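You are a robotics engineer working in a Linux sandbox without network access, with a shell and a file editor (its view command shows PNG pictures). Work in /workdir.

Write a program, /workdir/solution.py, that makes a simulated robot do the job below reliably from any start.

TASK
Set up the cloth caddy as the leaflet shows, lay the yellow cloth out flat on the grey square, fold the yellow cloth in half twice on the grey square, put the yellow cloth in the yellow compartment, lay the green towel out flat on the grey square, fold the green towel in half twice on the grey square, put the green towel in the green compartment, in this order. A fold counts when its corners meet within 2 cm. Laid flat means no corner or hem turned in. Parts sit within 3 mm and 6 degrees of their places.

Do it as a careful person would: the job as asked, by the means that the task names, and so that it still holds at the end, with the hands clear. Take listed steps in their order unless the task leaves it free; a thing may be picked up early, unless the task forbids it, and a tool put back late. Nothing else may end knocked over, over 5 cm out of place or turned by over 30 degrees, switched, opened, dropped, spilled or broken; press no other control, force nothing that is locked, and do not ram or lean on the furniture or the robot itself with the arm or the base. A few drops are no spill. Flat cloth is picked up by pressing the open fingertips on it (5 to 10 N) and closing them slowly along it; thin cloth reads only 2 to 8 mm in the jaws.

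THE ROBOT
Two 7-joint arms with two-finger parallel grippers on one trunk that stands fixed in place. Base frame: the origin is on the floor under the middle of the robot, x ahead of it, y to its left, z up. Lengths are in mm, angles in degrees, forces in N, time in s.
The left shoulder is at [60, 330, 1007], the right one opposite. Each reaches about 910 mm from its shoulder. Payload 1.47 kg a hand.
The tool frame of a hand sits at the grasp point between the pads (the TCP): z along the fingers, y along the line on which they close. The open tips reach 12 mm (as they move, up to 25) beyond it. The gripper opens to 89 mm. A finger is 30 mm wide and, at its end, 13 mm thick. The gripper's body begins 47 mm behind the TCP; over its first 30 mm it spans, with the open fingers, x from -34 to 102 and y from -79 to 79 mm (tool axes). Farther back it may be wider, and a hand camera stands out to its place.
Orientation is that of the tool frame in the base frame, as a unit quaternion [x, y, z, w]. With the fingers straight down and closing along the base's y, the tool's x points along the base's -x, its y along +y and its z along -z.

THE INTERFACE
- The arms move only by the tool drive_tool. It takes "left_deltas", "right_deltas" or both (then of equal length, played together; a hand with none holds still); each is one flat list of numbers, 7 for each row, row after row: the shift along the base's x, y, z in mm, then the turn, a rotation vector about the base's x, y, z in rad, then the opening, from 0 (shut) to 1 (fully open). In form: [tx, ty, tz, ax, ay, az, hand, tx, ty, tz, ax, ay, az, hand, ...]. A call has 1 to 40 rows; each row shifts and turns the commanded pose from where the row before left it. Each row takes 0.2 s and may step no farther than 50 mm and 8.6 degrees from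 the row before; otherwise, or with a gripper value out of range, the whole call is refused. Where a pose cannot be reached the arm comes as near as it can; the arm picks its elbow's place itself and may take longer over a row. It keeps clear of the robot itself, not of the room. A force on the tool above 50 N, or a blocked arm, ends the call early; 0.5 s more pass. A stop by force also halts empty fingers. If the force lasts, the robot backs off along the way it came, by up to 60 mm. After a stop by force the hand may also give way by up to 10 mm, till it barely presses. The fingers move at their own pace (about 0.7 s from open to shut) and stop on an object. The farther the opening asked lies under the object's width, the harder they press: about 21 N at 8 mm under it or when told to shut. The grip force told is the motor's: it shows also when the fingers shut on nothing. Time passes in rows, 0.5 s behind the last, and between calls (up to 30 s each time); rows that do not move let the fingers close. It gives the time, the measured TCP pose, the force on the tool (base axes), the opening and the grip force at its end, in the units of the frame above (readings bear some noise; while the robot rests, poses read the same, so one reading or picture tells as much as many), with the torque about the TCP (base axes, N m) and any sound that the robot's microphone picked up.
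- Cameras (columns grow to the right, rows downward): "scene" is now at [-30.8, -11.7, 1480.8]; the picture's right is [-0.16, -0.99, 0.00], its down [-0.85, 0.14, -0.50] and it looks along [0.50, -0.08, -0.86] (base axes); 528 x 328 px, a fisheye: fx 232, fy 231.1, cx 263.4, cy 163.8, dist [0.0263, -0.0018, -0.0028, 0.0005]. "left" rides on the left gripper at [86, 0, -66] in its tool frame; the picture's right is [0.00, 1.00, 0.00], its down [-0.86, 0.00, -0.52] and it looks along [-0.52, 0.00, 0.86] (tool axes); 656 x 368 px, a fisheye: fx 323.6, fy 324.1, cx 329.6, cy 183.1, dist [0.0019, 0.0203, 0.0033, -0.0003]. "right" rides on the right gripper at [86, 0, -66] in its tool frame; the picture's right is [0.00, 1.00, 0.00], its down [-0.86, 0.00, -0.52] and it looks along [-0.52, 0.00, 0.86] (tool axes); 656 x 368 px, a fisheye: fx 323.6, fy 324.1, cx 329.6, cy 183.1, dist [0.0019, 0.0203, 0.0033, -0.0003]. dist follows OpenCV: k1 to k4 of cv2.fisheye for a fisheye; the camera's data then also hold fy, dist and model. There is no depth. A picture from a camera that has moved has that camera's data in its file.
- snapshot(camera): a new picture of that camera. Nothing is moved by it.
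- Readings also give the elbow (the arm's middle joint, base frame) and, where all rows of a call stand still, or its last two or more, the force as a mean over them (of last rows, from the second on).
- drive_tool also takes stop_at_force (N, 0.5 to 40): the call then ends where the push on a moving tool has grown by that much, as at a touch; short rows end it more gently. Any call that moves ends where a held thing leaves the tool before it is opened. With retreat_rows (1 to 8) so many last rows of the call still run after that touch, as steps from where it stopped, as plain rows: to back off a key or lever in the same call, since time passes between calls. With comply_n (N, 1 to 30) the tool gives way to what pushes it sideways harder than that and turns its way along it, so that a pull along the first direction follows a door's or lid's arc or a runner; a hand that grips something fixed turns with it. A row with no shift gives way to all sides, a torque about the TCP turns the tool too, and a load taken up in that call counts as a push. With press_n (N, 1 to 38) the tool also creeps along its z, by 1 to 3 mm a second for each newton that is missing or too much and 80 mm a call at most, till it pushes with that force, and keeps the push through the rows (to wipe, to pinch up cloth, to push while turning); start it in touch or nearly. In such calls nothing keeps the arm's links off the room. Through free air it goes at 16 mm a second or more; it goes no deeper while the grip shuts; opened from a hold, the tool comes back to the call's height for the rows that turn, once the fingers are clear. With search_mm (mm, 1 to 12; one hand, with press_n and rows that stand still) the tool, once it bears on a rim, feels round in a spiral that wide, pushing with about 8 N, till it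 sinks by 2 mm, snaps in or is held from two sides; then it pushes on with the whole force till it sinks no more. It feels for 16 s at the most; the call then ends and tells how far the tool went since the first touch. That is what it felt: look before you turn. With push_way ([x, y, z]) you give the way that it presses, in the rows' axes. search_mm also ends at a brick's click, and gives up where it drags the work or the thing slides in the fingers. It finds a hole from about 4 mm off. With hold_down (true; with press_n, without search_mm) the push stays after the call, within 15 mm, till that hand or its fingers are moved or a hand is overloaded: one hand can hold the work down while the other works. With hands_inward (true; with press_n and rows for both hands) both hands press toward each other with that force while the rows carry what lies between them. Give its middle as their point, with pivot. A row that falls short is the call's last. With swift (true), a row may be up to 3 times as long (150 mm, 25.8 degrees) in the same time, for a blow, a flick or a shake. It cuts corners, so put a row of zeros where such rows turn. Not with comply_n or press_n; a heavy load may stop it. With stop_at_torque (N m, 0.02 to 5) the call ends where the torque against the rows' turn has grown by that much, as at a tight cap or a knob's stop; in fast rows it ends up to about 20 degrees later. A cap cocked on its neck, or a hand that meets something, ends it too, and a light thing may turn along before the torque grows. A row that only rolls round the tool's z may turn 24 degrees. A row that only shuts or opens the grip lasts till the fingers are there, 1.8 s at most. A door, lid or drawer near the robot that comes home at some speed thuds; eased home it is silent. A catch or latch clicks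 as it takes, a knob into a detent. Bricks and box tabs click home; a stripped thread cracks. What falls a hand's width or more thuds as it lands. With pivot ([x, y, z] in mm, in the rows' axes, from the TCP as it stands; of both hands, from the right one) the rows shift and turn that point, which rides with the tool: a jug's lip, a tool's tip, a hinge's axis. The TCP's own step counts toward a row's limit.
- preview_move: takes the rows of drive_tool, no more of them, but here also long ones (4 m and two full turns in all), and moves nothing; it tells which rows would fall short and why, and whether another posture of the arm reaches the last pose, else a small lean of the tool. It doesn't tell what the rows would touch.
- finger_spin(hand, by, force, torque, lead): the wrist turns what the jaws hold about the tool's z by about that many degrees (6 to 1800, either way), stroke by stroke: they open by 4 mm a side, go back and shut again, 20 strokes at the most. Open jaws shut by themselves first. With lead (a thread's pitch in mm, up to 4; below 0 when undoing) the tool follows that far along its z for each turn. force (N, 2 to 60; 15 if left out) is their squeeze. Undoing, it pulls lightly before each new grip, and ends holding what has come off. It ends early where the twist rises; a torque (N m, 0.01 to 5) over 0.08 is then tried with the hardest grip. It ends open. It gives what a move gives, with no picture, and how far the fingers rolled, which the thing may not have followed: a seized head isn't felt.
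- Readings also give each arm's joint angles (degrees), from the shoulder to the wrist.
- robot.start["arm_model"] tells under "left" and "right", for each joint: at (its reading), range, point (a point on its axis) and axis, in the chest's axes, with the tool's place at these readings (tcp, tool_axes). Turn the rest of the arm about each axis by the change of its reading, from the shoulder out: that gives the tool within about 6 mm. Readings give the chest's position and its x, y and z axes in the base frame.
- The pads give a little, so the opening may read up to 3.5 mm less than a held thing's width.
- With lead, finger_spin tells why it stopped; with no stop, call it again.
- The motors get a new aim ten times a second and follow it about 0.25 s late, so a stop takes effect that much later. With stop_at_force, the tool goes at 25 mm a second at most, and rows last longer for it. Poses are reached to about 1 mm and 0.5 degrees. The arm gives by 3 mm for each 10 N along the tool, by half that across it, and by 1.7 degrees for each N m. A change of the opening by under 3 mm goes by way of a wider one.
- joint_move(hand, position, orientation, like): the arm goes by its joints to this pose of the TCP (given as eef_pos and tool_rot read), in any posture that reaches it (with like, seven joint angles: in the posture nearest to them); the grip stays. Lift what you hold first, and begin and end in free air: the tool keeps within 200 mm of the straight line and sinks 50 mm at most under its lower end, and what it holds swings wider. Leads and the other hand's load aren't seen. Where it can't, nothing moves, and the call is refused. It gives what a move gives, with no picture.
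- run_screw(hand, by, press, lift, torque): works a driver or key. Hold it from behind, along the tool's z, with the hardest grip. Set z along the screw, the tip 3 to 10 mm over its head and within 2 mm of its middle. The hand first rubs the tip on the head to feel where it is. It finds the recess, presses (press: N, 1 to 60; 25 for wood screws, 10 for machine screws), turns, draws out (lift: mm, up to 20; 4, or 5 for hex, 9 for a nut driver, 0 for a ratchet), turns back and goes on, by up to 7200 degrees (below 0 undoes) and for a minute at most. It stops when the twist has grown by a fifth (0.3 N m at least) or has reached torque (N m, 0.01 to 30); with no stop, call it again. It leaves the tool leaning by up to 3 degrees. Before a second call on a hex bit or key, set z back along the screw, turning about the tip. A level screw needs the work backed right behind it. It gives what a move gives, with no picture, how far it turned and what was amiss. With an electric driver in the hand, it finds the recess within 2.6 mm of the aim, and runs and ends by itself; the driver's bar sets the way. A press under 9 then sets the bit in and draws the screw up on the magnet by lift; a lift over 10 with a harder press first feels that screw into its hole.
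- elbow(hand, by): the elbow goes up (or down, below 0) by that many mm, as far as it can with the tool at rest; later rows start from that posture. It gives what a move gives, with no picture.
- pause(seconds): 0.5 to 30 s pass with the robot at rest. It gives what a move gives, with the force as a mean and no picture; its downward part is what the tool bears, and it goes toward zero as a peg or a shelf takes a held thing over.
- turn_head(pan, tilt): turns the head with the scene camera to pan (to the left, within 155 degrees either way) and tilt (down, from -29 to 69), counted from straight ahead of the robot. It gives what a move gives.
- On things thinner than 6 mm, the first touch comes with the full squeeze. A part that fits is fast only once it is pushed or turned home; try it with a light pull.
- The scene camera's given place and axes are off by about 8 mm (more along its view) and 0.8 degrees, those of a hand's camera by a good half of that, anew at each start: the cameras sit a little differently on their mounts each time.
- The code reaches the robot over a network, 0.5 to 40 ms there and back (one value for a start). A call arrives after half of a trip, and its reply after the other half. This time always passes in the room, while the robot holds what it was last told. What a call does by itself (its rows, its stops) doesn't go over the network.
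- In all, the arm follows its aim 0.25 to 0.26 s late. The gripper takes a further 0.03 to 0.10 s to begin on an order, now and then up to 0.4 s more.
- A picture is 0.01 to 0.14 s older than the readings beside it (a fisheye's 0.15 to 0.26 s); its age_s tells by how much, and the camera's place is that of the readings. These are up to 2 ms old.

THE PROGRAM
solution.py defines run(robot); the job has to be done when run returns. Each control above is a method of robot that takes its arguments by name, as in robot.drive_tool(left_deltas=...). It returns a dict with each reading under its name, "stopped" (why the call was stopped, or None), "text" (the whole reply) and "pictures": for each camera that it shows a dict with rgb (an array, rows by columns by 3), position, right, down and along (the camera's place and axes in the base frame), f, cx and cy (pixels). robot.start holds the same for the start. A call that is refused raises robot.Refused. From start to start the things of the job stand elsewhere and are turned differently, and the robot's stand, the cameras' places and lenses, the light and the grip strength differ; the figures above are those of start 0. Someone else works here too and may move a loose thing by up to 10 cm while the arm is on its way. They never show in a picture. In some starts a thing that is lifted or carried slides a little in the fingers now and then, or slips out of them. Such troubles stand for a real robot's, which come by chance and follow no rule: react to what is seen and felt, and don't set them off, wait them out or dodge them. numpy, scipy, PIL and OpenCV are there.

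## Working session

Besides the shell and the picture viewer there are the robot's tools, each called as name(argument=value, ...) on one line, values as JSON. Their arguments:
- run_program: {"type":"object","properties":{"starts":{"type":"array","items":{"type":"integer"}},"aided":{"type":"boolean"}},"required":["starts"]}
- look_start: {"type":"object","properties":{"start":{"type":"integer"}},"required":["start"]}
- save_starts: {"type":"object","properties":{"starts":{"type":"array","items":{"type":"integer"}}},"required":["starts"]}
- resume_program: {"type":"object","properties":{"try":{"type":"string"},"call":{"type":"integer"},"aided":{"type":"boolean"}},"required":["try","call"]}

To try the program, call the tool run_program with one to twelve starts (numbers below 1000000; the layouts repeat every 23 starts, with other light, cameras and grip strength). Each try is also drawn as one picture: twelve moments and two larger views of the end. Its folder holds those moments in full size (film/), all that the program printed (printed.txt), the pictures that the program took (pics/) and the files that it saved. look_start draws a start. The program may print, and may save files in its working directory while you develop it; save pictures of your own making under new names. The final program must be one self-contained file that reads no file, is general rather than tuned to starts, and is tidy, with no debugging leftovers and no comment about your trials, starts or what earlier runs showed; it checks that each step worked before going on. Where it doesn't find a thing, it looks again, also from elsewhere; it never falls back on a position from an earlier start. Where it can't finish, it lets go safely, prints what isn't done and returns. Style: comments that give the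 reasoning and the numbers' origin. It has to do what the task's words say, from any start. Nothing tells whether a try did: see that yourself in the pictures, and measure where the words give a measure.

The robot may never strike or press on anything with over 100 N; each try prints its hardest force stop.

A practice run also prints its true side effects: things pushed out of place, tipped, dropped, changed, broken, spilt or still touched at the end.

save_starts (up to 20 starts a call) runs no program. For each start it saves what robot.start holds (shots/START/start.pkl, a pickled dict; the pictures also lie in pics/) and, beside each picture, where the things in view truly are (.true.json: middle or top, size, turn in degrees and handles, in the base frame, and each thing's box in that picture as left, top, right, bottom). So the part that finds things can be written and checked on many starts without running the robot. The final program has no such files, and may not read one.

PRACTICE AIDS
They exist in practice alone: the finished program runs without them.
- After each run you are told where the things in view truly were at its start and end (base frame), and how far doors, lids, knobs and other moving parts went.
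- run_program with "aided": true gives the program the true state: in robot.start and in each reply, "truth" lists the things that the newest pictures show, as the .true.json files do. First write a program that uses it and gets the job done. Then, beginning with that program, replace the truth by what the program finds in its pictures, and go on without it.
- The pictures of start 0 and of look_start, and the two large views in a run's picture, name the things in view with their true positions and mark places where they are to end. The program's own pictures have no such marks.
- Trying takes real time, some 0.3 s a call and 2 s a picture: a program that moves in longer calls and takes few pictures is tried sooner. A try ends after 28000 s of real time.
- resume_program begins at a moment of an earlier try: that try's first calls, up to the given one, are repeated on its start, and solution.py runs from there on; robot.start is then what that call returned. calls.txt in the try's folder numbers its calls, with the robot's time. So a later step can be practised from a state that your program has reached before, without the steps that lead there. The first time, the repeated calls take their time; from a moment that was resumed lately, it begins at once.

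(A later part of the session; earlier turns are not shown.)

```bash
cd /workdir; cat src/p1_motion.py; cat src/p2_vision.py
```

```text
"""Sets up the cloth caddy, then flattens, folds twice and stows the yellow cloth and the green towel.

Lengths are in mm, angles in degrees, forces in N. Places are in the base frame, except that heights
are counted from the table top. "Near" and "far" are along x, as the robot sees them.
"""
from dataclasses import dataclass
from itertools import permutations

import cv2
import numpy as np
from scipy import ndimage as ndi
from scipy.optimize import least_squares
from scipy.spatial.transform import Rotation as Rot
import pickle  #D
LOG = open('log.txt', 'a')  #D
def log(*a): print(*[np.round(x, 1).tolist() if isinstance(x, np.ndarray) else round(float(x), 2) if isinstance(x, (float, np.floating)) else x for x in a], file=LOG, flush=True)  #D

L, R = 'left', 'right'
BOTH = (L, R)
SIDE = {L: 1, R: -1}
OTHER = {L: R, R: L}

# From the robot's description.
SHOULDER = {L: (60, 330), R: (60, -330)}
FULL_OPENING = 89
TIP = 24.4                  # the shut fingertips reach this far beyond the TCP, pressed lightly
CAMERA = (86, 0, -66)       # the hand camera's place in the tool frame
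CAMERA_LEAN = 29            # with the tool leaning so, the camera looks about straight down
# From its joint axes: the wrist lies this far behind the TCP, and at table height it can be
# this far from the shoulder with a little to spare.
WRIST, WRIST_REACH = 290, 706
DESK_HEIGHT = 740           # a standard desk; only the first guess, the survey feels the real height


class Failed(Exception):
    """A step could not be done, even after trying again."""


# ---------------------------------------------------------------- geometry

def vec(*numbers):
    return np.array(numbers, float)


UP = vec(0, 0, 1)


def norm(v):
    return np.linalg.norm(v, axis=-1)


def unit(v):
    return v / (norm(v) + 1e-12)


def at(p, z):
    """The point above p at height z."""
    return vec(p[0], p[1], z)


def heading(angle):
    return vec(np.cos(np.radians(angle)), np.sin(np.radians(angle)))


def bearing(v):
    return float(np.degrees(np.arctan2(v[1], v[0])))


def wrap(angle, period=360):
    return (angle + period / 2) % period - period / 2


def cross(a, b):
    return a[..., 0] * b[..., 1] - a[..., 1] * b[..., 0]


def azimuth(hand, p):
    return bearing(p[:2] - SHOULDER[hand])


def radius(hand, p):
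    return float(norm(p[:2] - SHOULDER[hand]))


def attitude(yaw, lean=0.0, way=0.0):
    """A hand's attitude as three numbers that can be added and interpolated.

    The fingers point down and close across the bearing yaw, toward which the camera looks; then
    they are swung out by lean toward the bearing way. The yaw is never wrapped, since the wrist's
    stop must not be crossed: it lies where the camera looks straight away from the shoulder.
    """
    return np.r_[yaw, lean * heading(way)]


def easy_yaw(hand, p, yaw, period=360):
    """The equal of yaw that keeps the wrist nearest the middle of its range at p."""
    middle = 180 + azimuth(hand, p)
    return middle + wrap(yaw - middle, period)


def rotation(a):
    return (Rot.from_rotvec(np.radians([a[2], -a[1], 0])) * Rot.from_euler('z', a[0], degrees=True)
            * Rot.from_quat([0, 1, 0, 0]))


def attitude_of(rot, near_yaw):
    fingers = rot.apply(UP)
    a = attitude(0, np.degrees(np.arccos(np.clip(-fingers[2], -1, 1))), bearing(fingers))
    a[0] = near_yaw + wrap(-bearing((rotation(a).inv() * rot).apply([1, 0, 0])) - near_yaw)
    return a


def tips_at(p, a):
    """The pose (TCP, attitude) that puts the end of the fingers at p."""
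    return p - TIP * rotation(a).apply(UP), a


def camera_over(p, height, yaw=180, more_lean=0):
    """The pose (TCP, attitude) from which the hand camera looks down on p."""
    a = attitude(yaw, CAMERA_LEAN + more_lean, yaw + 180)
    return at(p, height) - rotation(a).apply(CAMERA), a


def swung(pose, pivot, axis, angle):
    """The pose (TCP, attitude) turned by angle about an axis through pivot."""
    turn = Rot.from_rotvec(np.radians(angle) * axis)
    return pivot + turn.apply(pose[0] - pivot), attitude_of(turn * rotation(pose[1]), pose[1][0])


def lean_to_reach(hand, p, way):
    """The least lean toward way that brings the wrist within reach for fingers at p."""
    for lean in range(0, 33, 2):
        if radius(hand, p[:2] - WRIST * np.sin(np.radians(lean)) * heading(way)) < WRIST_REACH:
            return lean
    return 90


# A waiting hand hangs in front of its shoulder, clear of the table and of the other arm.
PARK = {L: (vec(430, 400, 260), attitude(190)), R: (vec(430, -400, 260), attitude(170))}


# ---------------------------------------------------------------- motion

class Arms:
    """Turns waypoints into rows for drive_tool and keeps each hand's aim: p, a and jaw (in mm)."""

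    def __init__(self, robot):
        self.robot, self.last = robot, robot.start
        self.level = DESK_HEIGHT
        self.mount = {camera: np.zeros(6) for camera in (L, R, 'scene')}
        self.p, self.a, self.jaw = {}, {}, {}
        self.calls = self.shots = 0  #D
        for hand in BOTH:
            # The last joint tells how far the wrist is wound up.
            wound = SIDE[hand] * self.last[hand + '_joint angles'][6]
            self.a[hand] = attitude(180 + azimuth(hand, self.place(hand)) + wound)
            self.jaw[hand] = FULL_OPENING
            self.sync(hand)

    def place(self, hand):
        return np.array(self.last[hand + '_eef_pos']) - self.level * UP

    def turned(self, hand):
        return Rot.from_quat(self.last[hand + '_tool_rot'])

    def opening(self, hand):
        return self.last[hand + '_opening']

    def holds(self, hand):
        """Empty jaws read 0; the thinnest thing here, one layer of cloth, reads 2."""
        return self.jaw[hand] == 0 and self.opening(hand) > 0.8

    def sync(self, hand):
        self.p[hand] = self.place(hand)
        self.a[hand] = attitude_of(self.turned(hand), self.a[hand][0])

    def view(self, camera):
        reply = self.robot.snapshot(camera=camera)
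        self.calls += 1; self.shots += 1; self.truth = {t['name']: t for t in reply.get('truth', [])}  #D
        pickle.dump(dict(pic=reply['pictures'][camera], level=self.level, mount=self.mount[camera], truth=self.truth, last={k: v for k, v in self.last.items() if k not in ('pictures', 'truth')}), open(f'snap_{self.shots:03d}_{camera}.pkl', 'wb'))  #D
        return View(reply['pictures'][camera], self.level, self.mount[camera])

    def rows(self, rows, **options):
        """Plays {hand: rows}. True if they ran to their end and the hands arrived."""
        for first in range(0, len(next(iter(rows.values()))), 40):
            deltas = {hand + '_deltas': np.ravel(rows[hand][first:first + 40]).astype(float).tolist() for hand in rows}
            self.last = self.robot.drive_tool(**deltas, **options)
            self.calls += 1  #D
            if 'sound' in self.last['text'].lower() or 'heard' in self.last['text'].lower(): log('   SOUND', [l for l in self.last['text'].split('\n') if 'sound' in l.lower() or 'heard' in l.lower()])  #D
            if self.last['stopped']:
                if 'as much as was asked' not in self.last['stopped']: log('   STOP', self.calls, self.last['stopped'])  #D
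                break
        arrived = not self.last['stopped']
        for hand in rows:
            off = np.degrees((self.turned(hand) * rotation(self.a[hand]).inv()).magnitude())
            short = norm(self.place(hand) - self.p[hand]) > 12 or off > 3
            if not getattr(self, 'quiet', 0) and short and not self.last['stopped'] and 'press_n' not in options: log('   SHORT', self.calls, hand, self.p[hand], self.a[hand], self.place(hand), off, self.last[hand + '_joint angles'])  #D
            if short or self.last['stopped'] or 'press_n' in options:
                self.sync(hand)
            arrived &= not short
        return arrived

    def path(self, waypoints, step=48, turn=8.3, wait=0, **options):
        """Goes through waypoints {hand: (p, a, jaw)}; what is None or left out stays as it is.

        step and turn are the most for one row, just under drive_tool's limits; wait adds still rows.
        """
        hands = [hand for hand in BOTH if any(hand in w for w in waypoints)]
        rows = {hand: [] for hand in hands}
        for w in waypoints:
            goal = {}
            for hand in hands:
                given = (*w.get(hand, ()), None, None, None)
                now = (self.p[hand], self.a[hand], self.jaw[hand])
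                goal[hand] = [old if new is None else new for old, new in zip(now, given)]
            n = max(1, *(int(np.ceil(norm(goal[hand][0] - self.p[hand]) / step - 1e-6)) for hand in hands))
            while True:
                turns = {}
                for hand in hands:
                    stages = [rotation(a) for a in np.linspace(self.a[hand], goal[hand][1], n + 1)]
                    turns[hand] = [(b * a.inv()).as_rotvec() for a, b in zip(stages, stages[1:])]
                most = np.degrees(norm(np.array(list(turns.values()))).max())
                if most <= turn:
                    break
                n = max(n + 1, int(n * most / turn))
            for hand in hands:
                p, a, jaw = goal[hand]
                rows[hand] += [[*(p - self.p[hand]) / n, *t, jaw / FULL_OPENING] for t in turns[hand]]
                self.p[hand], self.a[hand], self.jaw[hand] = p, a, jaw
        for hand in hands:
            rows[hand] += [[0] * 6 + [self.jaw[hand] / FULL_OPENING]] * wait
        return self.rows(rows, **options)

    def move(self, hand, p=None, a=None, jaw=None, **options):
        return self.path([{hand: (p, a, jaw)}], **options)

    def rise(self, hands, by, **options):
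        return self.path([{hand: (self.p[hand] + by * UP,) for hand in hands}], **options)

    def lift_off(self, hands, by, force):
        """Rises from a push. The outstretched arm gives by up to 0.9 mm a newton, so its aim is read anew."""
        self.quiet = 1  #D
        self.rise(hands, by + 0.9 * force, wait=1)
        self.quiet = 0  #D
        for hand in hands:
            self.sync(hand)

    def grip(self, hands, jaw):
        self.path([{hand: (None, None, jaw) for hand in hands}])

    def settle(self, hand, p, a, jaw=None):
        """Goes to a pose and takes out what the arm missed it by, down to its steps of about 1 mm."""
        arrived = self.move(hand, p, a, jaw, wait=2)
        for _ in range(3):
            if not arrived or norm(self.place(hand) - p) < 1:
                break
            self.sync(hand)
            arrived = self.move(hand, p, a, wait=1)
        return arrived

    def press(self, hand, force, rows=4, **options):
        still = [0] * 6 + [self.jaw[hand] / FULL_OPENING]
        self.rows({hand: [still] * rows}, press_n=force, push_way=[0, 0, -1], **options)

    def feel(self, hand, p, a, force):
        """Presses the shut fingertips on what should be at p and returns the height found."""
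        self.move(hand, *tips_at(p + 50 * UP, a), 0, wait=1)
        if self.move(hand, *tips_at(p + 12 * UP, a), stop_at_force=5):
            self.move(hand, *tips_at(p - 7 * UP, a), step=2.5, stop_at_force=3)
        if self.last['stopped']:
            self.press(hand, force)
        height = (self.place(hand) + TIP * self.turned(hand).apply(UP))[2]
        log('   feel', p, height, self.last[hand + '_ft_force'])  #D
        self.lift_off([hand], 30, force)
        return height

    def look(self, hand, p, height, yaw=180, more_lean=0):
        """A hand's picture of p from above; the still rows outlast the picture's lag of 0.26 s."""
        jaw = 0 if self.holds(hand) else FULL_OPENING
        self.path([{hand: (*camera_over(p, height, yaw, more_lean), jaw), OTHER[hand]: PARK[OTHER[hand]]}], wait=3)
        return self.view(hand)

    def untwist(self, hand):
        """Long turns can leave the elbow swung aside, where the arm soon runs out of reach."""
        joints = self.last[hand + '_joint angles']
        if abs(joints[2]) > 50 or abs(joints[4]) > 75:
            plain = [azimuth(hand, self.p[hand]), 10, 0, 100, 0, 60, 0]
            try:
                self.last = self.robot.joint_move(hand=hand, position=(self.p[hand] + self.level * UP).tolist(),
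                                                  orientation=rotation(self.a[hand]).as_quat().tolist(), like=plain)
            except self.robot.Refused:
                log('   untwist refused', hand, joints)  #D
                return
            self.calls += 1; log('   untwist', hand, joints, self.last[hand + '_joint angles'])  #D
            self.sync(hand)


# ---------------------------------------------------------------- pictures

class View:
    """A picture with its fisheye camera; mount corrects the camera's place (mm) and axes (degrees)."""

    def __init__(self, picture, level, mount):
        self.picture, self.rgb = picture, np.asarray(picture['rgb'])
        axes = Rot.from_matrix(np.array([picture['right'], picture['down'], picture['along']], float).T)
        self.eye = np.array(picture['position']) - level * UP + axes.apply(mount[:3])
        self.axes = (axes * Rot.from_rotvec(np.radians(mount[3:]))).as_matrix()
        self.focal, self.centre = vec(picture['f'], picture['fy']), vec(picture['cx'], picture['cy'])

    def bend(self, angle):
        return angle * np.polyval([*self.picture['dist'][::-1], 1], angle * angle)

    def project(self, points):
        q = (points - self.eye) @ self.axes
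        r = norm(q[..., :2]) + 1e-9
        angle = np.minimum(np.arctan2(r, q[..., 2]), 1.7)   # the lens model holds only in front
        return q[..., :2] * (self.bend(angle) / r)[..., None] * self.focal + self.centre

    def ray(self, pixels):
        d = (pixels - self.centre) / self.focal
        angle = r = norm(d) + 1e-9
        for _ in range(6):
            angle = angle - (self.bend(angle) - r)
        return np.concatenate([d * (np.sin(angle) / r)[..., None], np.cos(angle)[..., None]], -1) @ self.axes.T

    def onto(self, pixels, z):
        """Where the pixels' rays meet the height z, as x and y."""
        d = self.ray(pixels)
        return (self.eye + d * ((z - self.eye[2]) / d[..., 2])[..., None])[..., :2]

    def shows(self, pixels):
        return np.all((pixels > 4) & (pixels < np.array(self.rgb.shape[1::-1]) - 5), -1)

    def sample(self, image, xy, z):
        pixels = self.project(np.dstack([xy, np.full(xy.shape[:2], z)])).astype(np.float32)
        return cv2.remap(image, pixels[..., 0], pixels[..., 1], cv2.INTER_LINEAR)

    def plan(self, image, grid, z):
        """The image as seen straight from above, true to scale for things at height z."""
        return self.sample(image, grid.points, z)

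    def whiteness(self):
        """Brightness, less twice the colour: high for the square, the caddy and the divider."""
        rgb = self.rgb.astype(np.float32)
        return np.maximum(2 * rgb.min(-1) - rgb.max(-1), 0)

    def chroma(self, colour):
        """Mixes in proportion across an edge, so it places edges well; but it varies with the light."""
        r, g, b = np.moveaxis(self.rgb.astype(np.float32), -1, 0)
        return (r + g) / 2 - b if colour == 'yellow' else g - (r + b) / 2

    def colourness(self, colour):
        """About 1 on the colour and 0 off it, in light or shade: ratios, scaled by the cloths' own."""
        r, g, b = np.moveaxis(cv2.GaussianBlur(self.rgb, (0, 0), 0.7).astype(np.float32), -1, 0)
        if colour == 'yellow':
            return np.where((g > 0.62 * r) & (r > 0.95 * g), (np.minimum(r, 1.2 * g) - b) / (r + 12), 0) / 0.8
        return (g - np.maximum(r, 0.9 * b)) / (g + 10) / 0.42

    def edge(self, image, starts, z, way, reach):
        """The pixels where the image falls most steeply along way, within reach of each start."""
        t = np.arange(-reach, reach + 0.1, 0.25)
        profiles = self.sample(image, starts[:, None] + t[:, None] * way, z)
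        fall = -ndi.gaussian_filter1d(profiles, 3, axis=1, order=1, mode='nearest')
        k, each = np.clip(fall.argmax(1), 1, len(t) - 2), np.arange(len(starts))
        before, peak, after = fall[each, k - 1], fall[each, k], fall[each, k + 1]
        shift = t[k] + 0.125 * (before - after) / np.minimum(before - 2 * peak + after, -1e-6)
        pixels = self.project(np.c_[starts + shift[:, None] * way, np.full(len(starts), z)])
        peak *= self.shows(pixels) & (np.abs(shift) < reach - 1)
        return pixels[peak > 0.55 * max(np.percentile(peak, 90), 2 * np.median(np.abs(fall)))]


class Grid:
    """The places of a plan's pixels: up is +x, left is +y."""

    def __init__(self, centre, half, mm=1.0):
        self.centre, self.mm = centre[:2], mm
        self.half = np.round(np.broadcast_to(half, 2) / mm).astype(int)
        rows, columns = np.indices(2 * self.half + 1)
        self.points = self.xy(np.dstack([columns, rows]))

    def xy(self, pixels):
        return self.centre - (pixels[..., ::-1] - self.half) * self.mm

    def blobs(self, mask, least, most=np.inf):
        """The mask's connected parts with an area (mm2) in that range, each as a mask."""
        labels, _ = ndi.label(mask)
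        areas = np.bincount(labels.ravel()) * self.mm ** 2
        return [labels == k for k in range(1, len(areas)) if least < areas[k] < most]

    def middle(self, mask):
        return self.points[mask].mean(0)


def oblong(points):
    """The smallest rectangle round the points: its middle, length, width and bearing."""
    middle, (a, b), angle = cv2.minAreaRect(points.astype(np.float32))
    return vec(*middle), max(a, b), min(a, b), angle + 90 * (b > a)


# ---------------------------------------------------------------- the square, and the cameras' mounts

SQUARE = 175    # half the grey square's side, as measured in the pictures


def spot_square(view, near, reach):
    """The middle of the square: the place that is bright just inside all four sides, dark outside."""
    grid = Grid(near, np.add(reach, SQUARE + 30), 2.5)
    plan = np.log(view.plan(view.whiteness(), grid, 0) + 10)
    # A cloth may lie on an edge, and the caddy's floors are close to one: what is coloured has no say.
    weight = 0.001 + (view.plan(np.maximum(view.colourness('yellow'), view.colourness('green')), grid, 0) < 0.3)
    slack = view.eye[2] / 40    # an uncalibrated camera's errors grow with its distance
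    inner, outer, band = (int(mm / grid.mm) for mm in (SQUARE - slack, SQUARE + slack, 1.6 * SQUARE))
    contrasts = []
    for axis in (0, 1):
        size = np.roll((4, band), axis)
        bands = ndi.uniform_filter(plan * weight, size) / ndi.uniform_filter(weight, size)
        contrasts += [np.roll(bands, way * inner, axis) - np.roll(bands, way * outer, axis) for way in (1, -1)]
    score = np.min(contrasts, 0) + np.mean(contrasts, 0)
    score[np.any(np.abs(grid.points - near) > reach, -1)] = 0
    return grid.points.reshape(-1, 2)[score.argmax()] if score.max() > 0.6 else None


def fit_mounts(pictures, centre, level):
    """Finds the hand cameras' mounting errors, such that all pictures show one and the same square.

    The unknowns: the square's x, y, turn and half side, then six for each camera.
    """
    def view(x, hand, picture):
        return View(picture, level, x[4:10] if hand == L else x[10:])

    def misses(x):
        out = [(view(x, hand, picture).onto(pixels, 0) - x[:2]) @ heading(x[2] + side) - x[3]
               for hand, picture, side, pixels in seen]
        # A weak pull toward no error, at about three times the errors that the description gives.
        return np.r_[np.concatenate(out), x[4:] / np.tile([12, 12, 12, 1.5, 1.5, 1.5], 2)]

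    x = np.r_[centre, 0, SQUARE, np.zeros(12)]
    for reach in (22, 6, 3):
        seen = []
        for hand, picture in pictures:
            v = view(x, hand, picture)
            for side in (0, 90, 180, 270):
                out, along = heading(x[2] + side), heading(x[2] + side + 90)
                starts = x[:2] + out * x[3] + np.linspace(-160, 160, 33)[:, None] * along
                seen.append((hand, picture, side, v.edge(v.whiteness(), starts, 0, out, reach)))
        fit = least_squares(misses, x, loss='cauchy', f_scale=reach / 6, x_scale='jac')
        x = fit.x
    log('mounts', np.round(x, 2).tolist(), np.median(np.abs(fit.fun)), len(fit.fun))  #D
    # Some 200 points are found on a free side; with a side missing, the fit would be of something else.
    fewest = min(sum(len(pixels) for _, _, s, pixels in seen if s == side) for side in (0, 90, 180, 270))
    log('fewest', fewest)  #D
    return x if fewest > 60 and np.median(np.abs(fit.fun)) < 0.8 else None


def scene_views(arms):
    """Pictures of the whole table with the hands out of the way, the head turned anew for each."""
    arms.path([PARK], wait=2)
    yield arms.view('scene')
    for pan in (0, -25, 25):
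        arms.robot.turn_head(pan=pan, tilt=55)
        arms.robot.pause(seconds=0.5)
        yield arms.view('scene')


def survey(arms):
    """Finds the square and the table's height, and calibrates the hand cameras on the square."""
    for scene in scene_views(arms):
        square = spot_square(scene, vec(600, 0), (250, 450))
        if square is not None:
            square = spot_square(arms.look(L, square, 440), square, 65)
        if square is None:
            continue
        arms.path([PARK])
        arms.level += arms.feel(R, at(square - (60, 60), 0), attitude(200), 4)
        log('level', arms.level)  #D
        for hand in BOTH:
            arms.sync(hand)
        # High and low, slanted and turned both ways: so each error shows differently.
        poses = ((-140, 115, 140, 0, 0), (-40, 60, 330, 65, -22), (110, 140, 230, 0, -22), (0, 0, 440, 0, 0), (-60, 90, 330, -80, -10))
        pictures = [(hand, arms.look(hand, square + (x, SIDE[hand] * y), z, 180 + SIDE[hand] * turn, lean).picture)
                    for hand in (R, L) for x, y, z, turn, lean in poses[hand == L:]]
        x = fit_mounts(pictures, square, arms.level)
        if x is not None:
            arms.mount.update({L: x[4:10], R: x[10:]})
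            return x[:2]
    raise Failed('the grey square was not found')
```

```bash
cd /workdir; cat src/p3_caddy.py; cat src/m_scoop.py; cat dev/mk.sh dev/lg.sh; nproc
```

```text
# ---------------------------------------------------------------- the caddy and its parts

# Sizes measured in calibrated pictures. The caddy's own x runs from its yellow to its green end.
END = {'yellow': -1, 'green': 1}
FLOOR, WALL = 4, 45
INNER = 89                                  # from a compartment's middle to its walls
PATCH_AT, PATCH_HALF = 93.3, (79, 78)       # the compartments' coloured floors
SOCKET_AT, SOCKET_TOP = (70, -107), 32      # the sockets are on the outside of one long wall
DIVIDER_LONG, DIVIDER_HIGH = 178, 50
REST_FLOOR = 5                              # the divider stands this high in its slotted rest
HEAD_RADIUS, HEAD_LONG, STEM_RADIUS, PEG_LONG = 11, 26, 5, 42


class Caddy:
    def __init__(self, centre, turn):
        self.centre, self.turn = centre, turn

    def point(self, x, y):
        return self.centre + x * heading(self.turn) + y * heading(self.turn + 90)

    def compartment(self, colour):
        return self.point(END[colour] * PATCH_AT, 0)

    def socket(self, colour):
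        return self.point(END[colour] * SOCKET_AT[0], SOCKET_AT[1])

    def covers(self, xy, margin=0):
        """Whether xy lies within the outer walls, which measure 376 by 188."""
        d = xy - self.centre
        return (np.abs(d @ heading(self.turn)) < 188 + margin) & (np.abs(d @ heading(self.turn + 90)) < 94 + margin)


def spot_caddy(view, near, reach):
    """A yellow and a green patch side by side, at the distance of the caddy's floors."""
    grid = Grid(near, reach, 2.5)
    found = [[grid.middle(blob) for blob in grid.blobs(view.plan(view.colourness(colour), grid, FLOOR) > 0.5, 9000, 36000)]
             for colour in END]
    pairs = [(abs(norm(green - yellow) - 2 * PATCH_AT), yellow, green) for yellow in found[0] for green in found[1]]
    for off, yellow, green in sorted(pairs, key=lambda pair: pair[0]):
        # Between the floors runs a light strip; between two heaps of cloth there is dark table.
        strip = view.sample(view.whiteness(), np.linspace(yellow, green, 60)[None], FLOOR)
        if off < 30 and strip.max() > 0.45 * np.percentile(view.whiteness(), 90):
            return Caddy((yellow + green) / 2, bearing(green - yellow))
    return None


def fit_caddy(view, caddy):
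    """Places the caddy by the eight edges of its coloured floors."""
    x = np.r_[caddy.centre, caddy.turn]
    for reach in (14, 4):
        edges = []
        for colour in END:
            for side in (0, 90, 180, 270):
                out, half = heading(x[2] + side), PATCH_HALF[side // 90 % 2]
                starts = Caddy(x[:2], x[2]).compartment(colour) + out * half
                starts = starts + np.linspace(-68, 68, 18)[:, None] * heading(x[2] + side + 90)
                edges.append((colour, side, half, view.onto(view.edge(view.chroma(colour), starts, FLOOR, out, reach), FLOOR)))
        # The fourth unknown, a scale, takes up what the camera's height is off by.
        fit = least_squares(lambda x: np.concatenate([
            (x[:2] + (points - x[:2]) * x[3] - Caddy(x[:2], x[2]).compartment(colour)) @ heading(x[2] + side) - half
            for colour, side, half, points in edges]), np.r_[x, 1], loss='cauchy', f_scale=reach / 8)
        x = fit.x[:3]
    log('caddy', np.round(fit.x, 3).tolist(), np.median(np.abs(fit.fun)), len(fit.fun))  #D
    return Caddy(x[:2], x[2]) if len(fit.fun) > 40 and np.median(np.abs(fit.fun)) < 1 else None


def find_caddy(arms, known=None):
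    """Measures the caddy from above its middle, where its walls hide none of its floor."""
    def guesses():
        yield known
        for scene in scene_views(arms):
            yield spot_caddy(scene, vec(620, 0), (330, 800))

    for caddy in guesses():
        for _ in range(3 if caddy else 0):
            view = arms.look(R, caddy.centre, 300, easy_yaw(R, caddy.centre, caddy.turn + 270))
            caddy = spot_caddy(view, caddy.centre, 330)
            caddy = caddy and fit_caddy(view, caddy)
            if caddy is None:
                break
            if norm(caddy.centre - view.eye[:2]) < 30:
                return caddy
    raise Failed('the caddy was not found')


def search_views(arms, caddy):
    """Pictures of the table round the caddy, first of the side on which its parts are laid out."""
    for x, y, yaw in ((0, -230, 90), (80, -230, 180), (-110, -230, 180), (0, -60, 90), (-40, -400, 120), (0, 200, 200)):
        p = caddy.centre + (x, y)
        yield arms.look(R, p, 340, easy_yaw(R, p, yaw))


def spot_divider(view, caddy):
    """The middle and bearing of the divider's top edge, and the width of what shows of it."""
    top = REST_FLOOR + DIVIDER_HIGH
    grid = Grid(view.eye, (view.eye[2] - top) * 0.9, 0.5)
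    white = view.plan(view.whiteness(), grid, top)
    table = np.percentile(white[white > 0], 25)
    # An edge lies halfway between the table and the brightest spot near it.
    mask = (white > 1.8 * table) & (white > (table + ndi.maximum_filter(white, 13)) / 2)
    for blob in grid.blobs(mask, 400, 9000):
        middle, length, width, angle = oblong(grid.points[blob])
        if abs(length - DIVIDER_LONG) < 12 and width < 45 and not caddy.covers(middle, 15):
            log('divider', middle, length, width, angle)  #D
            return middle, angle, width
    return None


def find_divider(arms, caddy):
    """Looks from where only the top edge shows, in the attitude in which the hand will grip."""
    for view in search_views(arms, caddy):
        found = spot_divider(view, caddy)
        for _ in range(4):
            if found is None:
                break
            middle, yaw = found[0], easy_yaw(R, found[0], found[1], 180)
            found = spot_divider(arms.look(R, middle, 250, yaw), caddy)
            if found and found[2] < 7 and norm(found[0] - middle) < 6:
                return found[0], easy_yaw(R, found[0], found[1], 180)
    raise Failed('the divider was not found standing in its rest')


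def holding_divider(p, bottom, yaw):
    """The hand's pose on the divider. The ends of the fingers go 26 below its top, 8 above the rest."""
    return tips_at(at(p, bottom + DIVIDER_HIGH - 26), attitude(yaw, CAMERA_LEAN, yaw + 180))


def insert_divider(arms, caddy):
    """Slips the held divider into its slots, one end first. True if it went down to the floor.

    It has 1 mm of play at each end, no more than the arm's steps. So one lower corner dips into its
    slot well clear of the wall and then slides up to the wall; that leaves all the play to the other.
    """
    yaw = easy_yaw(R, caddy.centre, caddy.turn + 270)
    axis = at(heading(caddy.turn), 0)

    def pose(x, y, z, tilt, turn=0):
        corner = at(caddy.point(x, y - DIVIDER_LONG / 2), z)
        return swung(swung(holding_divider(caddy.point(x, y), z, yaw), corner, axis, tilt), corner, UP, turn)

    for x in (0, 1.5, -1.5, 3, -3):
        if not arms.settle(R, *pose(x, 4, WALL + 14, 7)):
            return False
        entered = arms.move(R, *pose(x, 4, WALL - 7, 7), step=1.5, stop_at_force=3)
        log('  dip', x, entered, arms.place(R) - pose(x, 4, WALL, 7)[0], arms.last['right_ft_force'], arms.last['right_wrist_torque'])  #D
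        if entered:
            break
    else:
        return False
    # Aimed 2 beyond the wall, the corner keeps bearing on it: the caddy gives way at 3 N.
    for turn in (0, 0.6, -0.6, 0, 1.2, -1.2):
        arms.move(R, *pose(x, -3, WALL - 7, 7, turn), step=2, wait=1)
        level = pose(x, -3.5, WALL - 7, 0, turn)
        arms.path([{R: level}, {R: pose(x, -3.5, WALL - 14, 0, turn)}], step=1.2, stop_at_force=4)
        log('  level', turn, arms.last['stopped'] is None, arms.place(R) - pose(x, -3.5, WALL, 0)[0], arms.a[R], arms.last['right_ft_force'], arms.last['right_wrist_torque'])  #D
        # Level and 6 below the rim, the other end is in, even if the slots' rubbing stopped the hand.
        if norm(arms.a[R][1:] - level[1][1:]) < 0.8 and arms.place(R)[2] < level[0][2] + 1:
            for _ in range(2):
                arms.move(R, *pose(x, -2.5, FLOOR - 2, 0, turn), step=3, stop_at_force=6)
                log('  down', arms.place(R) - pose(x, -2.5, FLOOR, 0)[0], arms.last['right_ft_force'], arms.last['right_wrist_torque'])  #D
                if arms.place(R)[2] < level[0][2] - 20:
                    return True
            return False
    return False


def take_divider(arms, middle, yaw, bottom):
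    # The fingers keep the lean of the look, so the camera's errors are the same as over the caddy.
    arms.settle(R, *holding_divider(middle, bottom + 40, yaw), 30)
    if arms.move(R, *holding_divider(middle, bottom, yaw), stop_at_force=5):
        arms.grip([R], 0)
    log('  grip', arms.opening(R), arms.last['right_ft_force'], arms.last['right_wrist_torque'], arms.place(R) - arms.p[R])  #D
    arms.rise([R], 16, step=6)
    arms.rise([R], 85)


def level_divider(arms, square):
    """A touch at one end swivels the divider in the fingers; pushed down on the table, it swivels back."""
    p = square - (60, 40)
    arms.path([{R: holding_divider(p, bottom, easy_yaw(R, p, 270))} for bottom in (90, 30)])
    arms.move(R, arms.p[R] - 35 * UP, stop_at_force=3)
    arms.press(R, 12, 10)
    log('  levelled', arms.place(R) - holding_divider(p, 0, easy_yaw(R, p, 270))[0], arms.last['right_ft_force'], arms.last['right_wrist_torque'])  #D
    arms.lift_off([R], 90, 12)


def set_divider(arms, caddy, square):
    for attempt in range(6):
        if not arms.holds(R):
            take_divider(arms, *find_divider(arms, caddy), REST_FLOOR)
        elif attempt:
            level_divider(arms, square)
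        caddy = find_caddy(arms, caddy)
        if arms.holds(R) and not insert_divider(arms, caddy):
            arms.rise([R], 70, step=15)
            continue
        arms.grip([R], 24)
        arms.rise([R], 60)
        # A push near each end sends it home and tells how high its top is there.
        caddy = find_caddy(arms, caddy)
        top = FLOOR + DIVIDER_HIGH
        proud = vec(*(arms.feel(R, at(caddy.point(0, y), top), attitude(180 + caddy.turn), 10) for y in (50, -50))) - top
        if np.abs(proud).max() < 3:
            return caddy
        if proud.min() > -3:
            arms.grip([R], 30)
            take_divider(arms, caddy.centre, easy_yaw(R, caddy.centre, caddy.turn + 270), FLOOR + proud.mean())
    raise Failed('the divider is not in its slots')


def peg_outlines(view, colour):
    """The outlines (pixels) of all patches of that colour that are about as large as a peg."""
    chroma = view.chroma(colour)
    labels, _ = ndi.label(view.colourness(colour) > 0.5)
    for k, box in enumerate(ndi.find_objects(labels), 1):
        corner = np.array([box[1].start, box[0].start]) - 4
        end = np.array([box[1].stop, box[0].stop]) + 4
        if corner.min() < 0 or end[0] > labels.shape[1] or end[1] > labels.shape[0] or not 16 < (end - corner).max() < 170:
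            continue
        # Enlarged four times and cut halfway up each edge, for a fraction of a pixel.
        part = np.s_[corner[1]:end[1], corner[0]:end[0]]
        near = ndi.binary_dilation(labels[part] == k, iterations=2)
        large = cv2.resize(chroma[part] * near, None, fx=4, fy=4, interpolation=cv2.INTER_CUBIC)
        mask = (large > ndi.maximum_filter(large, 17) / 2) & (large > large.max() / 5)
        line = max(cv2.findContours(mask.astype(np.uint8), cv2.RETR_EXTERNAL, cv2.CHAIN_APPROX_NONE)[0], key=len)
        yield (line[::max(1, len(line) // 50), 0] + 0.5) / 4 - 0.5 + corner


def fit_peg(view, pixels, pose, start):
    """Fits pose(x) = (middle of the head's top, axis toward the stem) so that the outline's rays graze the peg."""
    rays = view.ray(pixels)

    def misses(x):
        top, axis = pose(x)
        depths = (rays @ (top + PEG_LONG / 2 * axis - view.eye))[:, None] + np.arange(-26, 26.1, 0.5)
        q = view.eye + depths[..., None] * rays[:, None] - top
        along = q @ axis
        across = norm(q - along[..., None] * axis)
        gaps = []
        for thick, long in ((HEAD_RADIUS, HEAD_LONG), (STEM_RADIUS, PEG_LONG)):
            u, w = across - thick, np.maximum(-along, along - long)
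            gaps.append(np.minimum(np.maximum(u, w), 0) + np.hypot(np.maximum(u, 0), np.maximum(w, 0)))
        return np.min(gaps, (0, 2))

    fit = least_squares(misses, start, loss='soft_l1', f_scale=0.5, diff_step=None, max_nfev=25)
    return (np.abs(fit.fun).mean(), *pose(fit.x))


def spot_peg(view, colour, caddy):
    """The peg as (top, axis), standing or lying, whichever explains an outline best."""
    fits = []
    for pixels in peg_outlines(view, colour):
        p = view.onto(pixels.mean(0), 20)
        area = cv2.contourArea(view.onto(pixels, 20).astype(np.float32))
        if not 200 < area < 1700 or norm(p - view.eye[:2]) > 1.1 * view.eye[2]:
            continue
        tops = [PEG_LONG] + [SOCKET_TOP + HEAD_LONG] * bool(norm(p - caddy.socket(colour)) < 35)
        fits += [fit_peg(view, pixels, lambda x: (at(x, z), -UP), view.onto(pixels.mean(0), z - 13)) for z in tops]
        z = HEAD_RADIUS + FLOOR * caddy.covers(p)
        p, _, _, angle = oblong(view.onto(pixels, z))
        fits += [fit_peg(view, pixels, lambda x: (at(x, z), at(heading(x[2]), 0)), np.r_[p - 20 * heading(way), way])
                 for way in angle + np.arange(0, 360, 90)]
    if not fits:
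        return None
    miss, top, axis = min(fits, key=lambda fit: fit[0])
    log('peg', colour, miss, top, axis, np.round([f[0] for f in fits], 2).tolist())  #D
    return (top, axis) if miss < 1.2 else None


def upright(axis):
    return axis[2] < -0.5


def find_peg(arms, colour, caddy, known=None):
    """Looks at the peg from close above until a picture confirms the one before."""
    def guesses():
        yield known
        for view in search_views(arms, caddy):
            yield spot_peg(view, colour, caddy)

    for peg in guesses():
        for _ in range(3 if peg else 0):
            middle = peg[0] + HEAD_LONG / 2 * peg[1]
            peg = spot_peg(arms.look(R, middle, 210, easy_yaw(R, middle, 180 + azimuth(R, middle))), colour, caddy)
            if peg is None:
                break
            if norm(peg[0][:2] + HEAD_LONG / 2 * peg[1][:2] - middle[:2]) < 15:
                return peg
    raise Failed(f'the {colour} peg was not found')


def grip_peg(arms, p, a):
    """Comes down with the ends of the fingers to p, grips and lifts. True if the head is in the jaws."""
    arms.path([{R: (*tips_at(at(p, 90), a), 38)}])
    arms.settle(R, *tips_at(p + 32 * UP, a))
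    if arms.move(R, *tips_at(p, a), stop_at_force=4):
        arms.grip([R], 0)
    log('  grip', arms.opening(R), arms.last['right_ft_force'], arms.place(R) - arms.p[R])  #D
    if not abs(arms.opening(R) - 2 * HEAD_RADIUS) < 5:
        arms.grip([R], 38)
    arms.rise([R], 85, step=30, wait=1)
    return arms.holds(R)


def set_down(arms, p, a):
    """Lowers the held peg till it touches, with the ends of the fingers at about p, and lets go."""
    if arms.path([{R: tips_at(at(p, p[2] + 70), a)}]) and arms.settle(R, *tips_at(p + 12 * UP, a)):
        arms.move(R, *tips_at(p - 2 * UP, a), step=1, stop_at_force=2.5)
    log('  set down', arms.place(R) - tips_at(p, a)[0], arms.opening(R), arms.last['right_ft_force'])  #D
    arms.grip([R], 40)
    arms.rise([R], 70, step=25)


def free_ground(square):
    """A place on the square, which is still empty, where the right hand can lean either way."""
    return square - (110, 100)


def lay_peg_on_square(arms, top, axis, square):
    """Takes a lying peg to free ground, stem pointing away, where the hand has room to lean far over."""
    p = top + 17 * axis     # between the head's middle and the peg's, to stay clear of things at either end
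    yaw = easy_yaw(R, p, bearing(axis), 180)
    a = attitude(yaw, lean_to_reach(R, p, yaw + 180), yaw + 180)
    low = 2 + 15 * np.sin(np.radians(norm(a[1:])))     # a finger's lower corner, 15 from its middle, stays 2 high
    if not grip_peg(arms, at(p, top[2] - HEAD_RADIUS + low), a):
        return None
    # Of the two ways round, one would wind the wrist to its stop; a peg turned 50 degrees off serves too.
    goal = square
    way = min((azimuth(R, goal) + off for off in (0, 50, -50)),
              key=lambda way: max(abs(wrap(yaw + way - bearing(axis) - 180 - azimuth(R, goal))), 131))
    yaw = easy_yaw(R, goal, yaw + way - bearing(axis))
    set_down(arms, at(goal, low), attitude(yaw, norm(a[1:]), yaw + 180))
    return at(goal - 17 * heading(way), HEAD_RADIUS), at(heading(way), 0)


def stand_peg_up(arms, top, axis, square):
    """The quarter turn is split: 58 degrees at the grip, and 32 after it, when the camera is the low side."""
    yaw = easy_yaw(R, top, bearing(axis) + 180)
    if not grip_peg(arms, at(top + 14 * axis, 15), attitude(yaw, 58, yaw + 180)):
        return None
    goal = free_ground(square)
    yaw = 180 + azimuth(R, goal)
    set_down(arms, at(goal - 4 * heading(yaw), PEG_LONG - 14), attitude(yaw, 32, yaw))
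    return at(goal, PEG_LONG), -UP


def insert_peg(arms, caddy, colour, holding):
    """Lowers the held peg's stem into its socket. True if it went in."""
    # The fingers close along the wall, and lean toward it if they lean at all.
    socket = caddy.socket(colour)
    yaw = easy_yaw(R, socket, caddy.turn + 270)

    def stem_at(depth):
        return tips_at(*holding(at(socket, SOCKET_TOP - depth + PEG_LONG), yaw))

    def depth():
        return stem_at(0)[0][2] - arms.place(R)[2]

    above = arms.move(R, *stem_at(-45), wait=1) and arms.move(R, *stem_at(-12), stop_at_force=4)
    if not (above and arms.settle(R, *stem_at(-12)) and arms.holds(R)):
        return False
    # The hole has 0.5 of play and no chamfer, so mostly the stem meets the rim and has to feel for it.
    arms.move(R, *stem_at(11), step=1.5, stop_at_force=3)
    touched = depth()
    log('  plumb', arms.place(R) - stem_at(0)[0], arms.last['right_ft_force'])  #D
    if touched < 7:
        arms.press(R, 6, search_mm=4)
        log('  searched', arms.place(R) - stem_at(0)[0], arms.last['right_ft_force'], arms.opening(R))  #D
        return depth() > touched + 7
    arms.move(R, *stem_at(PEG_LONG - HEAD_LONG), step=1.5, stop_at_force=4)
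    return True


def carry_peg_to_socket(arms, top, caddy, colour, square):
    """Returns the caddy as last measured and where the peg should now be, if that is known."""
    lean = lean_to_reach(R, top, azimuth(R, top))

    def holding(top, yaw):
        # Nearly the whole head lies between the pads, or it would swivel there. They sit 5 off its
        # middle, which keeps their edges off the caddy's wall.
        return top - 21 * UP + 5 * at(heading(yaw), 0), attitude(yaw, lean, yaw + 180)

    if not grip_peg(arms, *holding(top, 180 + azimuth(R, top))):
        return caddy, None
    for _ in range(2):
        inserted = insert_peg(arms, caddy, colour, holding)
        if inserted:
            arms.grip([R], 34)
        arms.rise([R], 70, step=20)
        caddy = find_caddy(arms, caddy)     # it is light, and a touch may have shifted it
        if inserted or not arms.holds(R):
            return caddy, (at(caddy.socket(colour), SOCKET_TOP + HEAD_LONG), -UP)
    # The peg may have turned in the fingers: put down, it can be gripped afresh.
    top = at(free_ground(square), PEG_LONG)
    set_down(arms, *holding(top, 180 + azimuth(R, top)))
    return caddy, (top, -UP)


def set_peg(arms, colour, caddy, square):
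    peg = None
    for _ in range(10):
        top, axis = find_peg(arms, colour, caddy, peg)
        if upright(axis):
            seat = at(caddy.socket(colour), SOCKET_TOP + HEAD_LONG)
            if norm(top[:2] - seat[:2]) < 5:
                top[2] = arms.feel(R, seat, attitude(180 + caddy.turn), 10)
                if abs(top[2] - seat[2]) < 2.5:
                    return caddy
            caddy, peg = carry_peg_to_socket(arms, top, caddy, colour, square)
        elif np.abs(top[:2] - square).max() < SQUARE - 60 and abs(wrap(bearing(axis) - azimuth(R, top))) < 70:
            peg = stand_peg_up(arms, top, axis, square)
        else:
            peg = lay_peg_on_square(arms, top, axis, square)
    raise Failed(f'the {colour} peg is not in its socket')


import random
def trial(c, edge, way, jaw, force, step, tag):
    arms, inward = c.arms, at(-heading(way), 0)
    yaw, hinge = easy_yaw(R, edge, way + 90, 180), np.cross(inward, UP)
    def pose(width, up):
        inner = at(edge, step + up) + (jaw - 4) * inward
        level = tips_at(inner - width / 2 * inward, attitude(yaw))
        return {R: (*swung(level, inner, hinge, np.degrees(step / (max(width, 26) + 13))), width)}
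    def sunk():
        return arms.p[R][2] - pose(jaw, 0)[R][0][2]
    if not arms.path([{**pose(jaw, 70), L: PARK[L]}, pose(jaw, step + 12)], wait=1):
        log('TRIAL unreachable', tag); return
    arms.path([pose(jaw, -12)], stop_at_force=3)
    arms.press(R, force, 3)
    f = np.array(arms.last['right_ft_force']); torque = 1000 * np.array(arms.last['right_wrist_torque']) + np.cross(TIP * UP, f)
    share = torque @ hinge / max(f[2], 3) / (jaw / 2 + 6); low = sunk()
    off = (arms.place(R) - pose(jaw, 0)[R][0]) @ inward
    arms.path([pose(width, low) for width in np.linspace(jaw, 4 * c.thick, 7)[1:]] + [{R: (None, None, 0)}], wait=1, press_n=force, push_way=[0, 0, -1])
    o = arms.opening(R)
    arms.lift_off([R], 6, force)
    p = arms.p[R]
    arms.move(R, p + 50 * UP + 22 * inward, step=20, wait=3)
    view = arms.view(R); cv2.imwrite(f'peek{arms.shots:03d}lift.png', view.rgb[..., ::-1])
    grid = Grid(edge, 90); d = grid.points - edge
    zone = (np.abs(d @ inward[:2] - 14) < 14) & (np.abs(cross(d, inward[:2])) < 45)
    left = (c.shown(view, grid, 0) & zone).sum(); white = view.plan(view.whiteness(), grid, 0)
    log('TRIAL', arms.shots, tag, jaw, force, step, 'share', share, 'off', off, 'open', o, arms.opening(R), 'left', left, 'bare', ((white > 0.5 * np.percentile(white, 98)) & zone).sum(), 'edge', edge, way)
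    arms.move(R, p - 4 * UP, step=20)
    arms.path([pose(width, 3) for width in np.linspace(16, jaw + 4, 4)], wait=1)
    arms.rise([R], 70)


def scoop_experiment(robot, arms, k):
    rng = random.Random(k)
    square = survey(arms); c = Cloth(arms, 'yellow', square, find_caddy(arms)); c.cap = 720; shape = None; log('VARIANT')
    combos = []; cycle = 0
    while arms.last['time'] < 700:
        shape = c.lay_flat(shape)
        if not c.fold_once(shape):
            c.put_down(); shape = None; continue
        c.tag = 'fold1'; shape = c.look(2)
        if not c.neat(shape, 2): continue
        for tag, way, along in (('far', SLANT - 90, 0), ('near', SLANT + 90, 0), ('hemA', SLANT, 35), ('hemB', SLANT, -35)):
            if not combos:
                combos = [(j, f, s) for j in (46, 50, 54, 60) for f in (9, 16) for s in (2.2, 3.2)]; rng.shuffle(combos)
            if tag[:3] == 'hem': c.tag = 'fold1'; shape = c.look(2)
            edge, way = shape.side(way)
            edge = shape.edge(edge + along * heading(way + 90) - 30 * heading(way), heading(way))
            trial(c, edge, way, *combos.pop(), f'{tag}{cycle}')
        cycle += 1; c.tag = ''; shape = None


def green_experiment(robot, arms, k):
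    square = survey(arms)
    caddy = set_divider(arms, find_caddy(arms), square); log('DIVIDER done', arms.last['time'])
    n = k
    y = Cloth(arms, 'yellow', square, caddy); sh = y.look(); p = sh.centre
    if y.pinch({L: (p, attitude(180))}, 60, 60):
        arms.path([{L: (at(p, 230),)}, {L: (at(square + (-130, 480), 200),)}, {L: (at(square + (-130, 560), 80),)}])
    y.let_go([L])
    while arms.last['time'] < 650:
        c = Cloth(arms, 'green', square, caddy); c.cap = 740; c.how = ((46, 46), (49, 50), (43, 46))[n % 3]; n += 1; log('VARIANT', c.how)
        c.put_away(); caddy = c.caddy
        if arms.last['time'] < 560:
            c.fetch_back()
        else: break


def run(robot):
    arms, k = Arms(robot), layout_of(robot)
    try:
        (scoop_experiment if k in (0, 1, 2, 3, 4, 6, 7, 8, 9, 10, 11, 13) else green_experiment)(robot, arms, k)
    except Failed as trouble:
        log('FAILED', trouble)
    log('END', arms.last['time'])
#!/bin/bash
cat "$@" > /workdir/solution.py
python3 -m pyflakes /workdir/solution.py 2>/dev/null || python3 -c "import ast;ast.parse(open('/workdir/solution.py').read())"
#!/bin/bash
# lg.sh run starts... : cloth part of the logs, compact
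r=$1; shift
for k in "$@"; do echo "== $k: $(awk '/VARIANT/{p=1} p{print}' /workdir/runs/${r}_start$k/log.txt | grep -v -e untwist -e ^caddy -e '  pinch' -e stretched -e '  low' -e bears -e '  hang' -e '^\[' -e feel -e '  over' | sed -E 's/look ([0-9]+[_a-z0-9]*) t [0-9.]+ cover ([0-9.]+).*/\1:\2/; s/STEP (yellow|green) ([0-9]) (True|False|None) ([0-9]+).*/<\2\3@\4>/; s/scoop ([0-9]+) open [0-9.]+/sc/; s/unmoved/u/; s/FLAT.*/FLAT/; s/(SHORT [0-9]+ [a-z]+).*/\1/; s/; the commanded.*//' | tr '\n' ' ' | sed 's/  */ /g')"; done
2
```

```bash
cd /workdir; ls runs | sed 's/_start.*//' | sort | uniq -c | tr '\n' ' '; echo; for r in 026 027 028 029; do for d in runs/${r}_start*; do echo "$d $(stat -c %y $d/log.txt 2>/dev/null | cut -c12-19) $(stat -c %y $d/snap_001_*.pkl 2>/dev/null | cut -c12-19) $(tail -1 $d/calls.txt | cut -c1-50)"; done; done; ls runs/029_start3 | head -20; cat dev/t12.py
```

```text
      1 003       1 004       4 005       8 006       8 007       8 008       8 009       8 010       1 011      12 012       1 013      12 014      12 015      12 016      12 017       1 018       6 019       6 020       2 021      12 022      12 023      12 024      12 025      12 026      12 027      12 028      12 029      10 999 
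runs/026_start0 19:29:58 18:52:19 408 807.5 s joint_move
runs/026_start1 19:25:19 18:51:12 333 715.8 s joint_move
runs/026_start10 19:30:25 18:52:15 421 814.0 s snapshot
runs/026_start11 19:29:49 18:51:11 421 829.9 s joint_move
runs/026_start2 19:18:03 18:51:11 270 513.2 s joint_move
runs/026_start3 19:28:47 18:53:23 429 818.2 s snapshot
runs/026_start4 19:28:57 18:53:19 424 803.7 s snapshot
runs/026_start5 19:23:25 18:53:14 322 616.7 s joint_move
runs/026_start6 19:22:01 18:53:27 317 610.4 s joint_move
runs/026_start7 19:32:54 18:52:17 425 811.5 s snapshot
runs/026_start8 19:21:35 18:51:11 309 616.3 s joint_move
runs/026_start9 19:24:12 18:52:16 342 672.9 s joint_move
runs/027_start0 20:14:04 19:52:50 218 395.5 s snapshot
runs/027_start1 20:23:22 19:51:55 353 646.1 s snapshot
runs/027_start10 20:12:27 19:52:46 212 374.7 s snapshot
runs/027_start11 20:19:40 19:53:46 276 519.9 s snapshot
runs/027_start2 20:18:23 19:53:43 266 466.4 s snapshot
runs/027_start3 20:13:03 19:52:50 203 371.1 s snapshot
runs/027_start4 20:11:40 19:51:51 208 376.4 s snapshot
runs/027_start5 20:17:41 19:52:46 253 443.2 s snapshot
runs/027_start6 20:21:42 19:53:44 300 547.0 s snapshot
runs/027_start7 20:18:10 19:51:55 273 494.8 s snapshot
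runs/027_start8 20:21:30 19:53:47 286 536.8 s snapshot
runs/027_start9 20:15:05 19:51:55 231 410.6 s snapshot
runs/028_start12 21:39:34 20:47:19 602 1061.5 s snapshot
runs/028_start13 21:25:05 20:47:18 470 834.0 s snapshot
runs/028_start14 21:35:02 20:46:35 628 1054.5 s snapshot
runs/028_start16 21:18:49 20:47:14 424 765.0 s snapshot
runs/028_start17 20:52:48 20:46:33 119 213.2 s snapshot
runs/028_start18 21:06:47 20:48:12 301 544.7 s snapshot
runs/028_start19 21:24:41 20:48:09 484 884.9 s snapshot
runs/028_start21 21:10:57 20:46:31 367 622.3 s snapshot
runs/028_start43 21:04:13 20:48:12 292 504.3 s snapshot
runs/028_start51 21:25:45 20:47:13 480 882.2 s snapshot
runs/028_start52 21:12:54 20:48:12 392 706.1 s snapshot
runs/028_start53 21:33:53 20:46:30 523 956.9 s snapshot
runs/029_start0 22:41:06 21:56:27 385 731.9 s snapshot
runs/029_start1 22:36:17 21:57:31 377 738.9 s snapshot
runs/029_start10 22:44:06 21:58:27 409 744.8 s snapshot
runs/029_start11 22:42:37 21:58:34 389 737.7 s snapshot
runs/029_start13 22:47:50 21:57:29 424 747.7 s snapshot
runs/029_start2 22:44:24 21:57:27 417 756.7 s snapshot
runs/029_start3 22:52:19 21:58:30 471 842.6 s drive_tool
runs/029_start4 22:44:47 21:56:26 423 744.9 s snapshot
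runs/029_start6 22:43:30 21:58:31 398 735.1 s joint_move
runs/029_start7 22:43:22 21:56:27 403 729.4 s snapshot
runs/029_start8 22:44:52 21:57:26 410 739.2 s snapshot
runs/029_start9 22:44:50 21:56:26 409 753.4 s snapshot
calls.txt
film
film.png
log.txt
peek024lift.png
peek025lift.png
peek027lift.png
peek029lift.png
peek043lift.png
peek044lift.png
peek046lift.png
peek048lift.png
peek072lift.png
peek073lift.png
peek075lift.png
peek077lift.png
pics
printed.txt
snap_001_scene.pkl
snap_002_left.pkl
import sys,glob,pickle,cv2,re,numpy as np,os
sys.path.insert(0,'/workdir'); os.chdir('/tmp')
from solution import *
# t12.py colour pattern run:starts ... : packs in plan, contrast raised, 10 mm ticks
col=sys.argv[1]; pat=sys.argv[2]; ims=[]
for a in sys.argv[3:]:
    run,ks=a.split(':')
    for k in ks.split(','):
        d0=f'/workdir/runs/{run}_start{k}'
        for f1 in sorted(glob.glob(d0+f'/top*{pat}.png')):
            n=int(re.findall(r'top(\d+)',f1)[0])
            s=pickle.load(open(glob.glob(f'{d0}/snap_{n:03d}_*')[0],'rb')); v=View(s['pic'],s['level'],s['mount'])
            for c in (['yellow','green'] if col=='both' else [col]):
                z=THICK[c]*3; g=Grid(v.eye[:2]+(25,0),130,2); m=v.plan(v.colourness(c),g,z)>0.5
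                b=g.blobs(m,9000)
                if not b: continue
                g=Grid(g.middle(b[0]),100,0.625); im=v.plan(v.rgb,g,z).astype(np.float32); m=v.plan(v.colourness(c),g,z)>0.5
                grey=im[...,1]; med=np.median(grey[m]); e=np.clip(150+(grey/med-1)*420,0,255)
                out=np.where(m[...,None],e[...,None]*(vec(0.35,0.95,1) if c=='yellow' else vec(0.6,1,0.5)),235).astype(np.uint8)
                for t in range(0,321,32): out[t:t+1,:6]=0; out[:6,t:t+1]=0
                cv2.putText(out,f'{run}:{k}:{n}',(10,312),0,0.55,(0,0,255),1); ims.append(out)
while len(ims)%6: ims.append(ims[0]*0)
cv2.imwrite('/workdir/dev/t.png',np.vstack([np.hstack(ims[i:i+6]) for i in range(0,len(ims),6)]))
```

```bash
sleep 5
```

```text
(no output)
```

```bash
cd /workdir; python3 dev/t12.py green fold2 028:12,13,14,16,17,18,19,21,43,51,52,53 027:0,1,2,3,4,5,6,7,8,9,10,11 026:0,1,2,3,4,5,6,7,8,9,10,11
```

```text
(no output)
```

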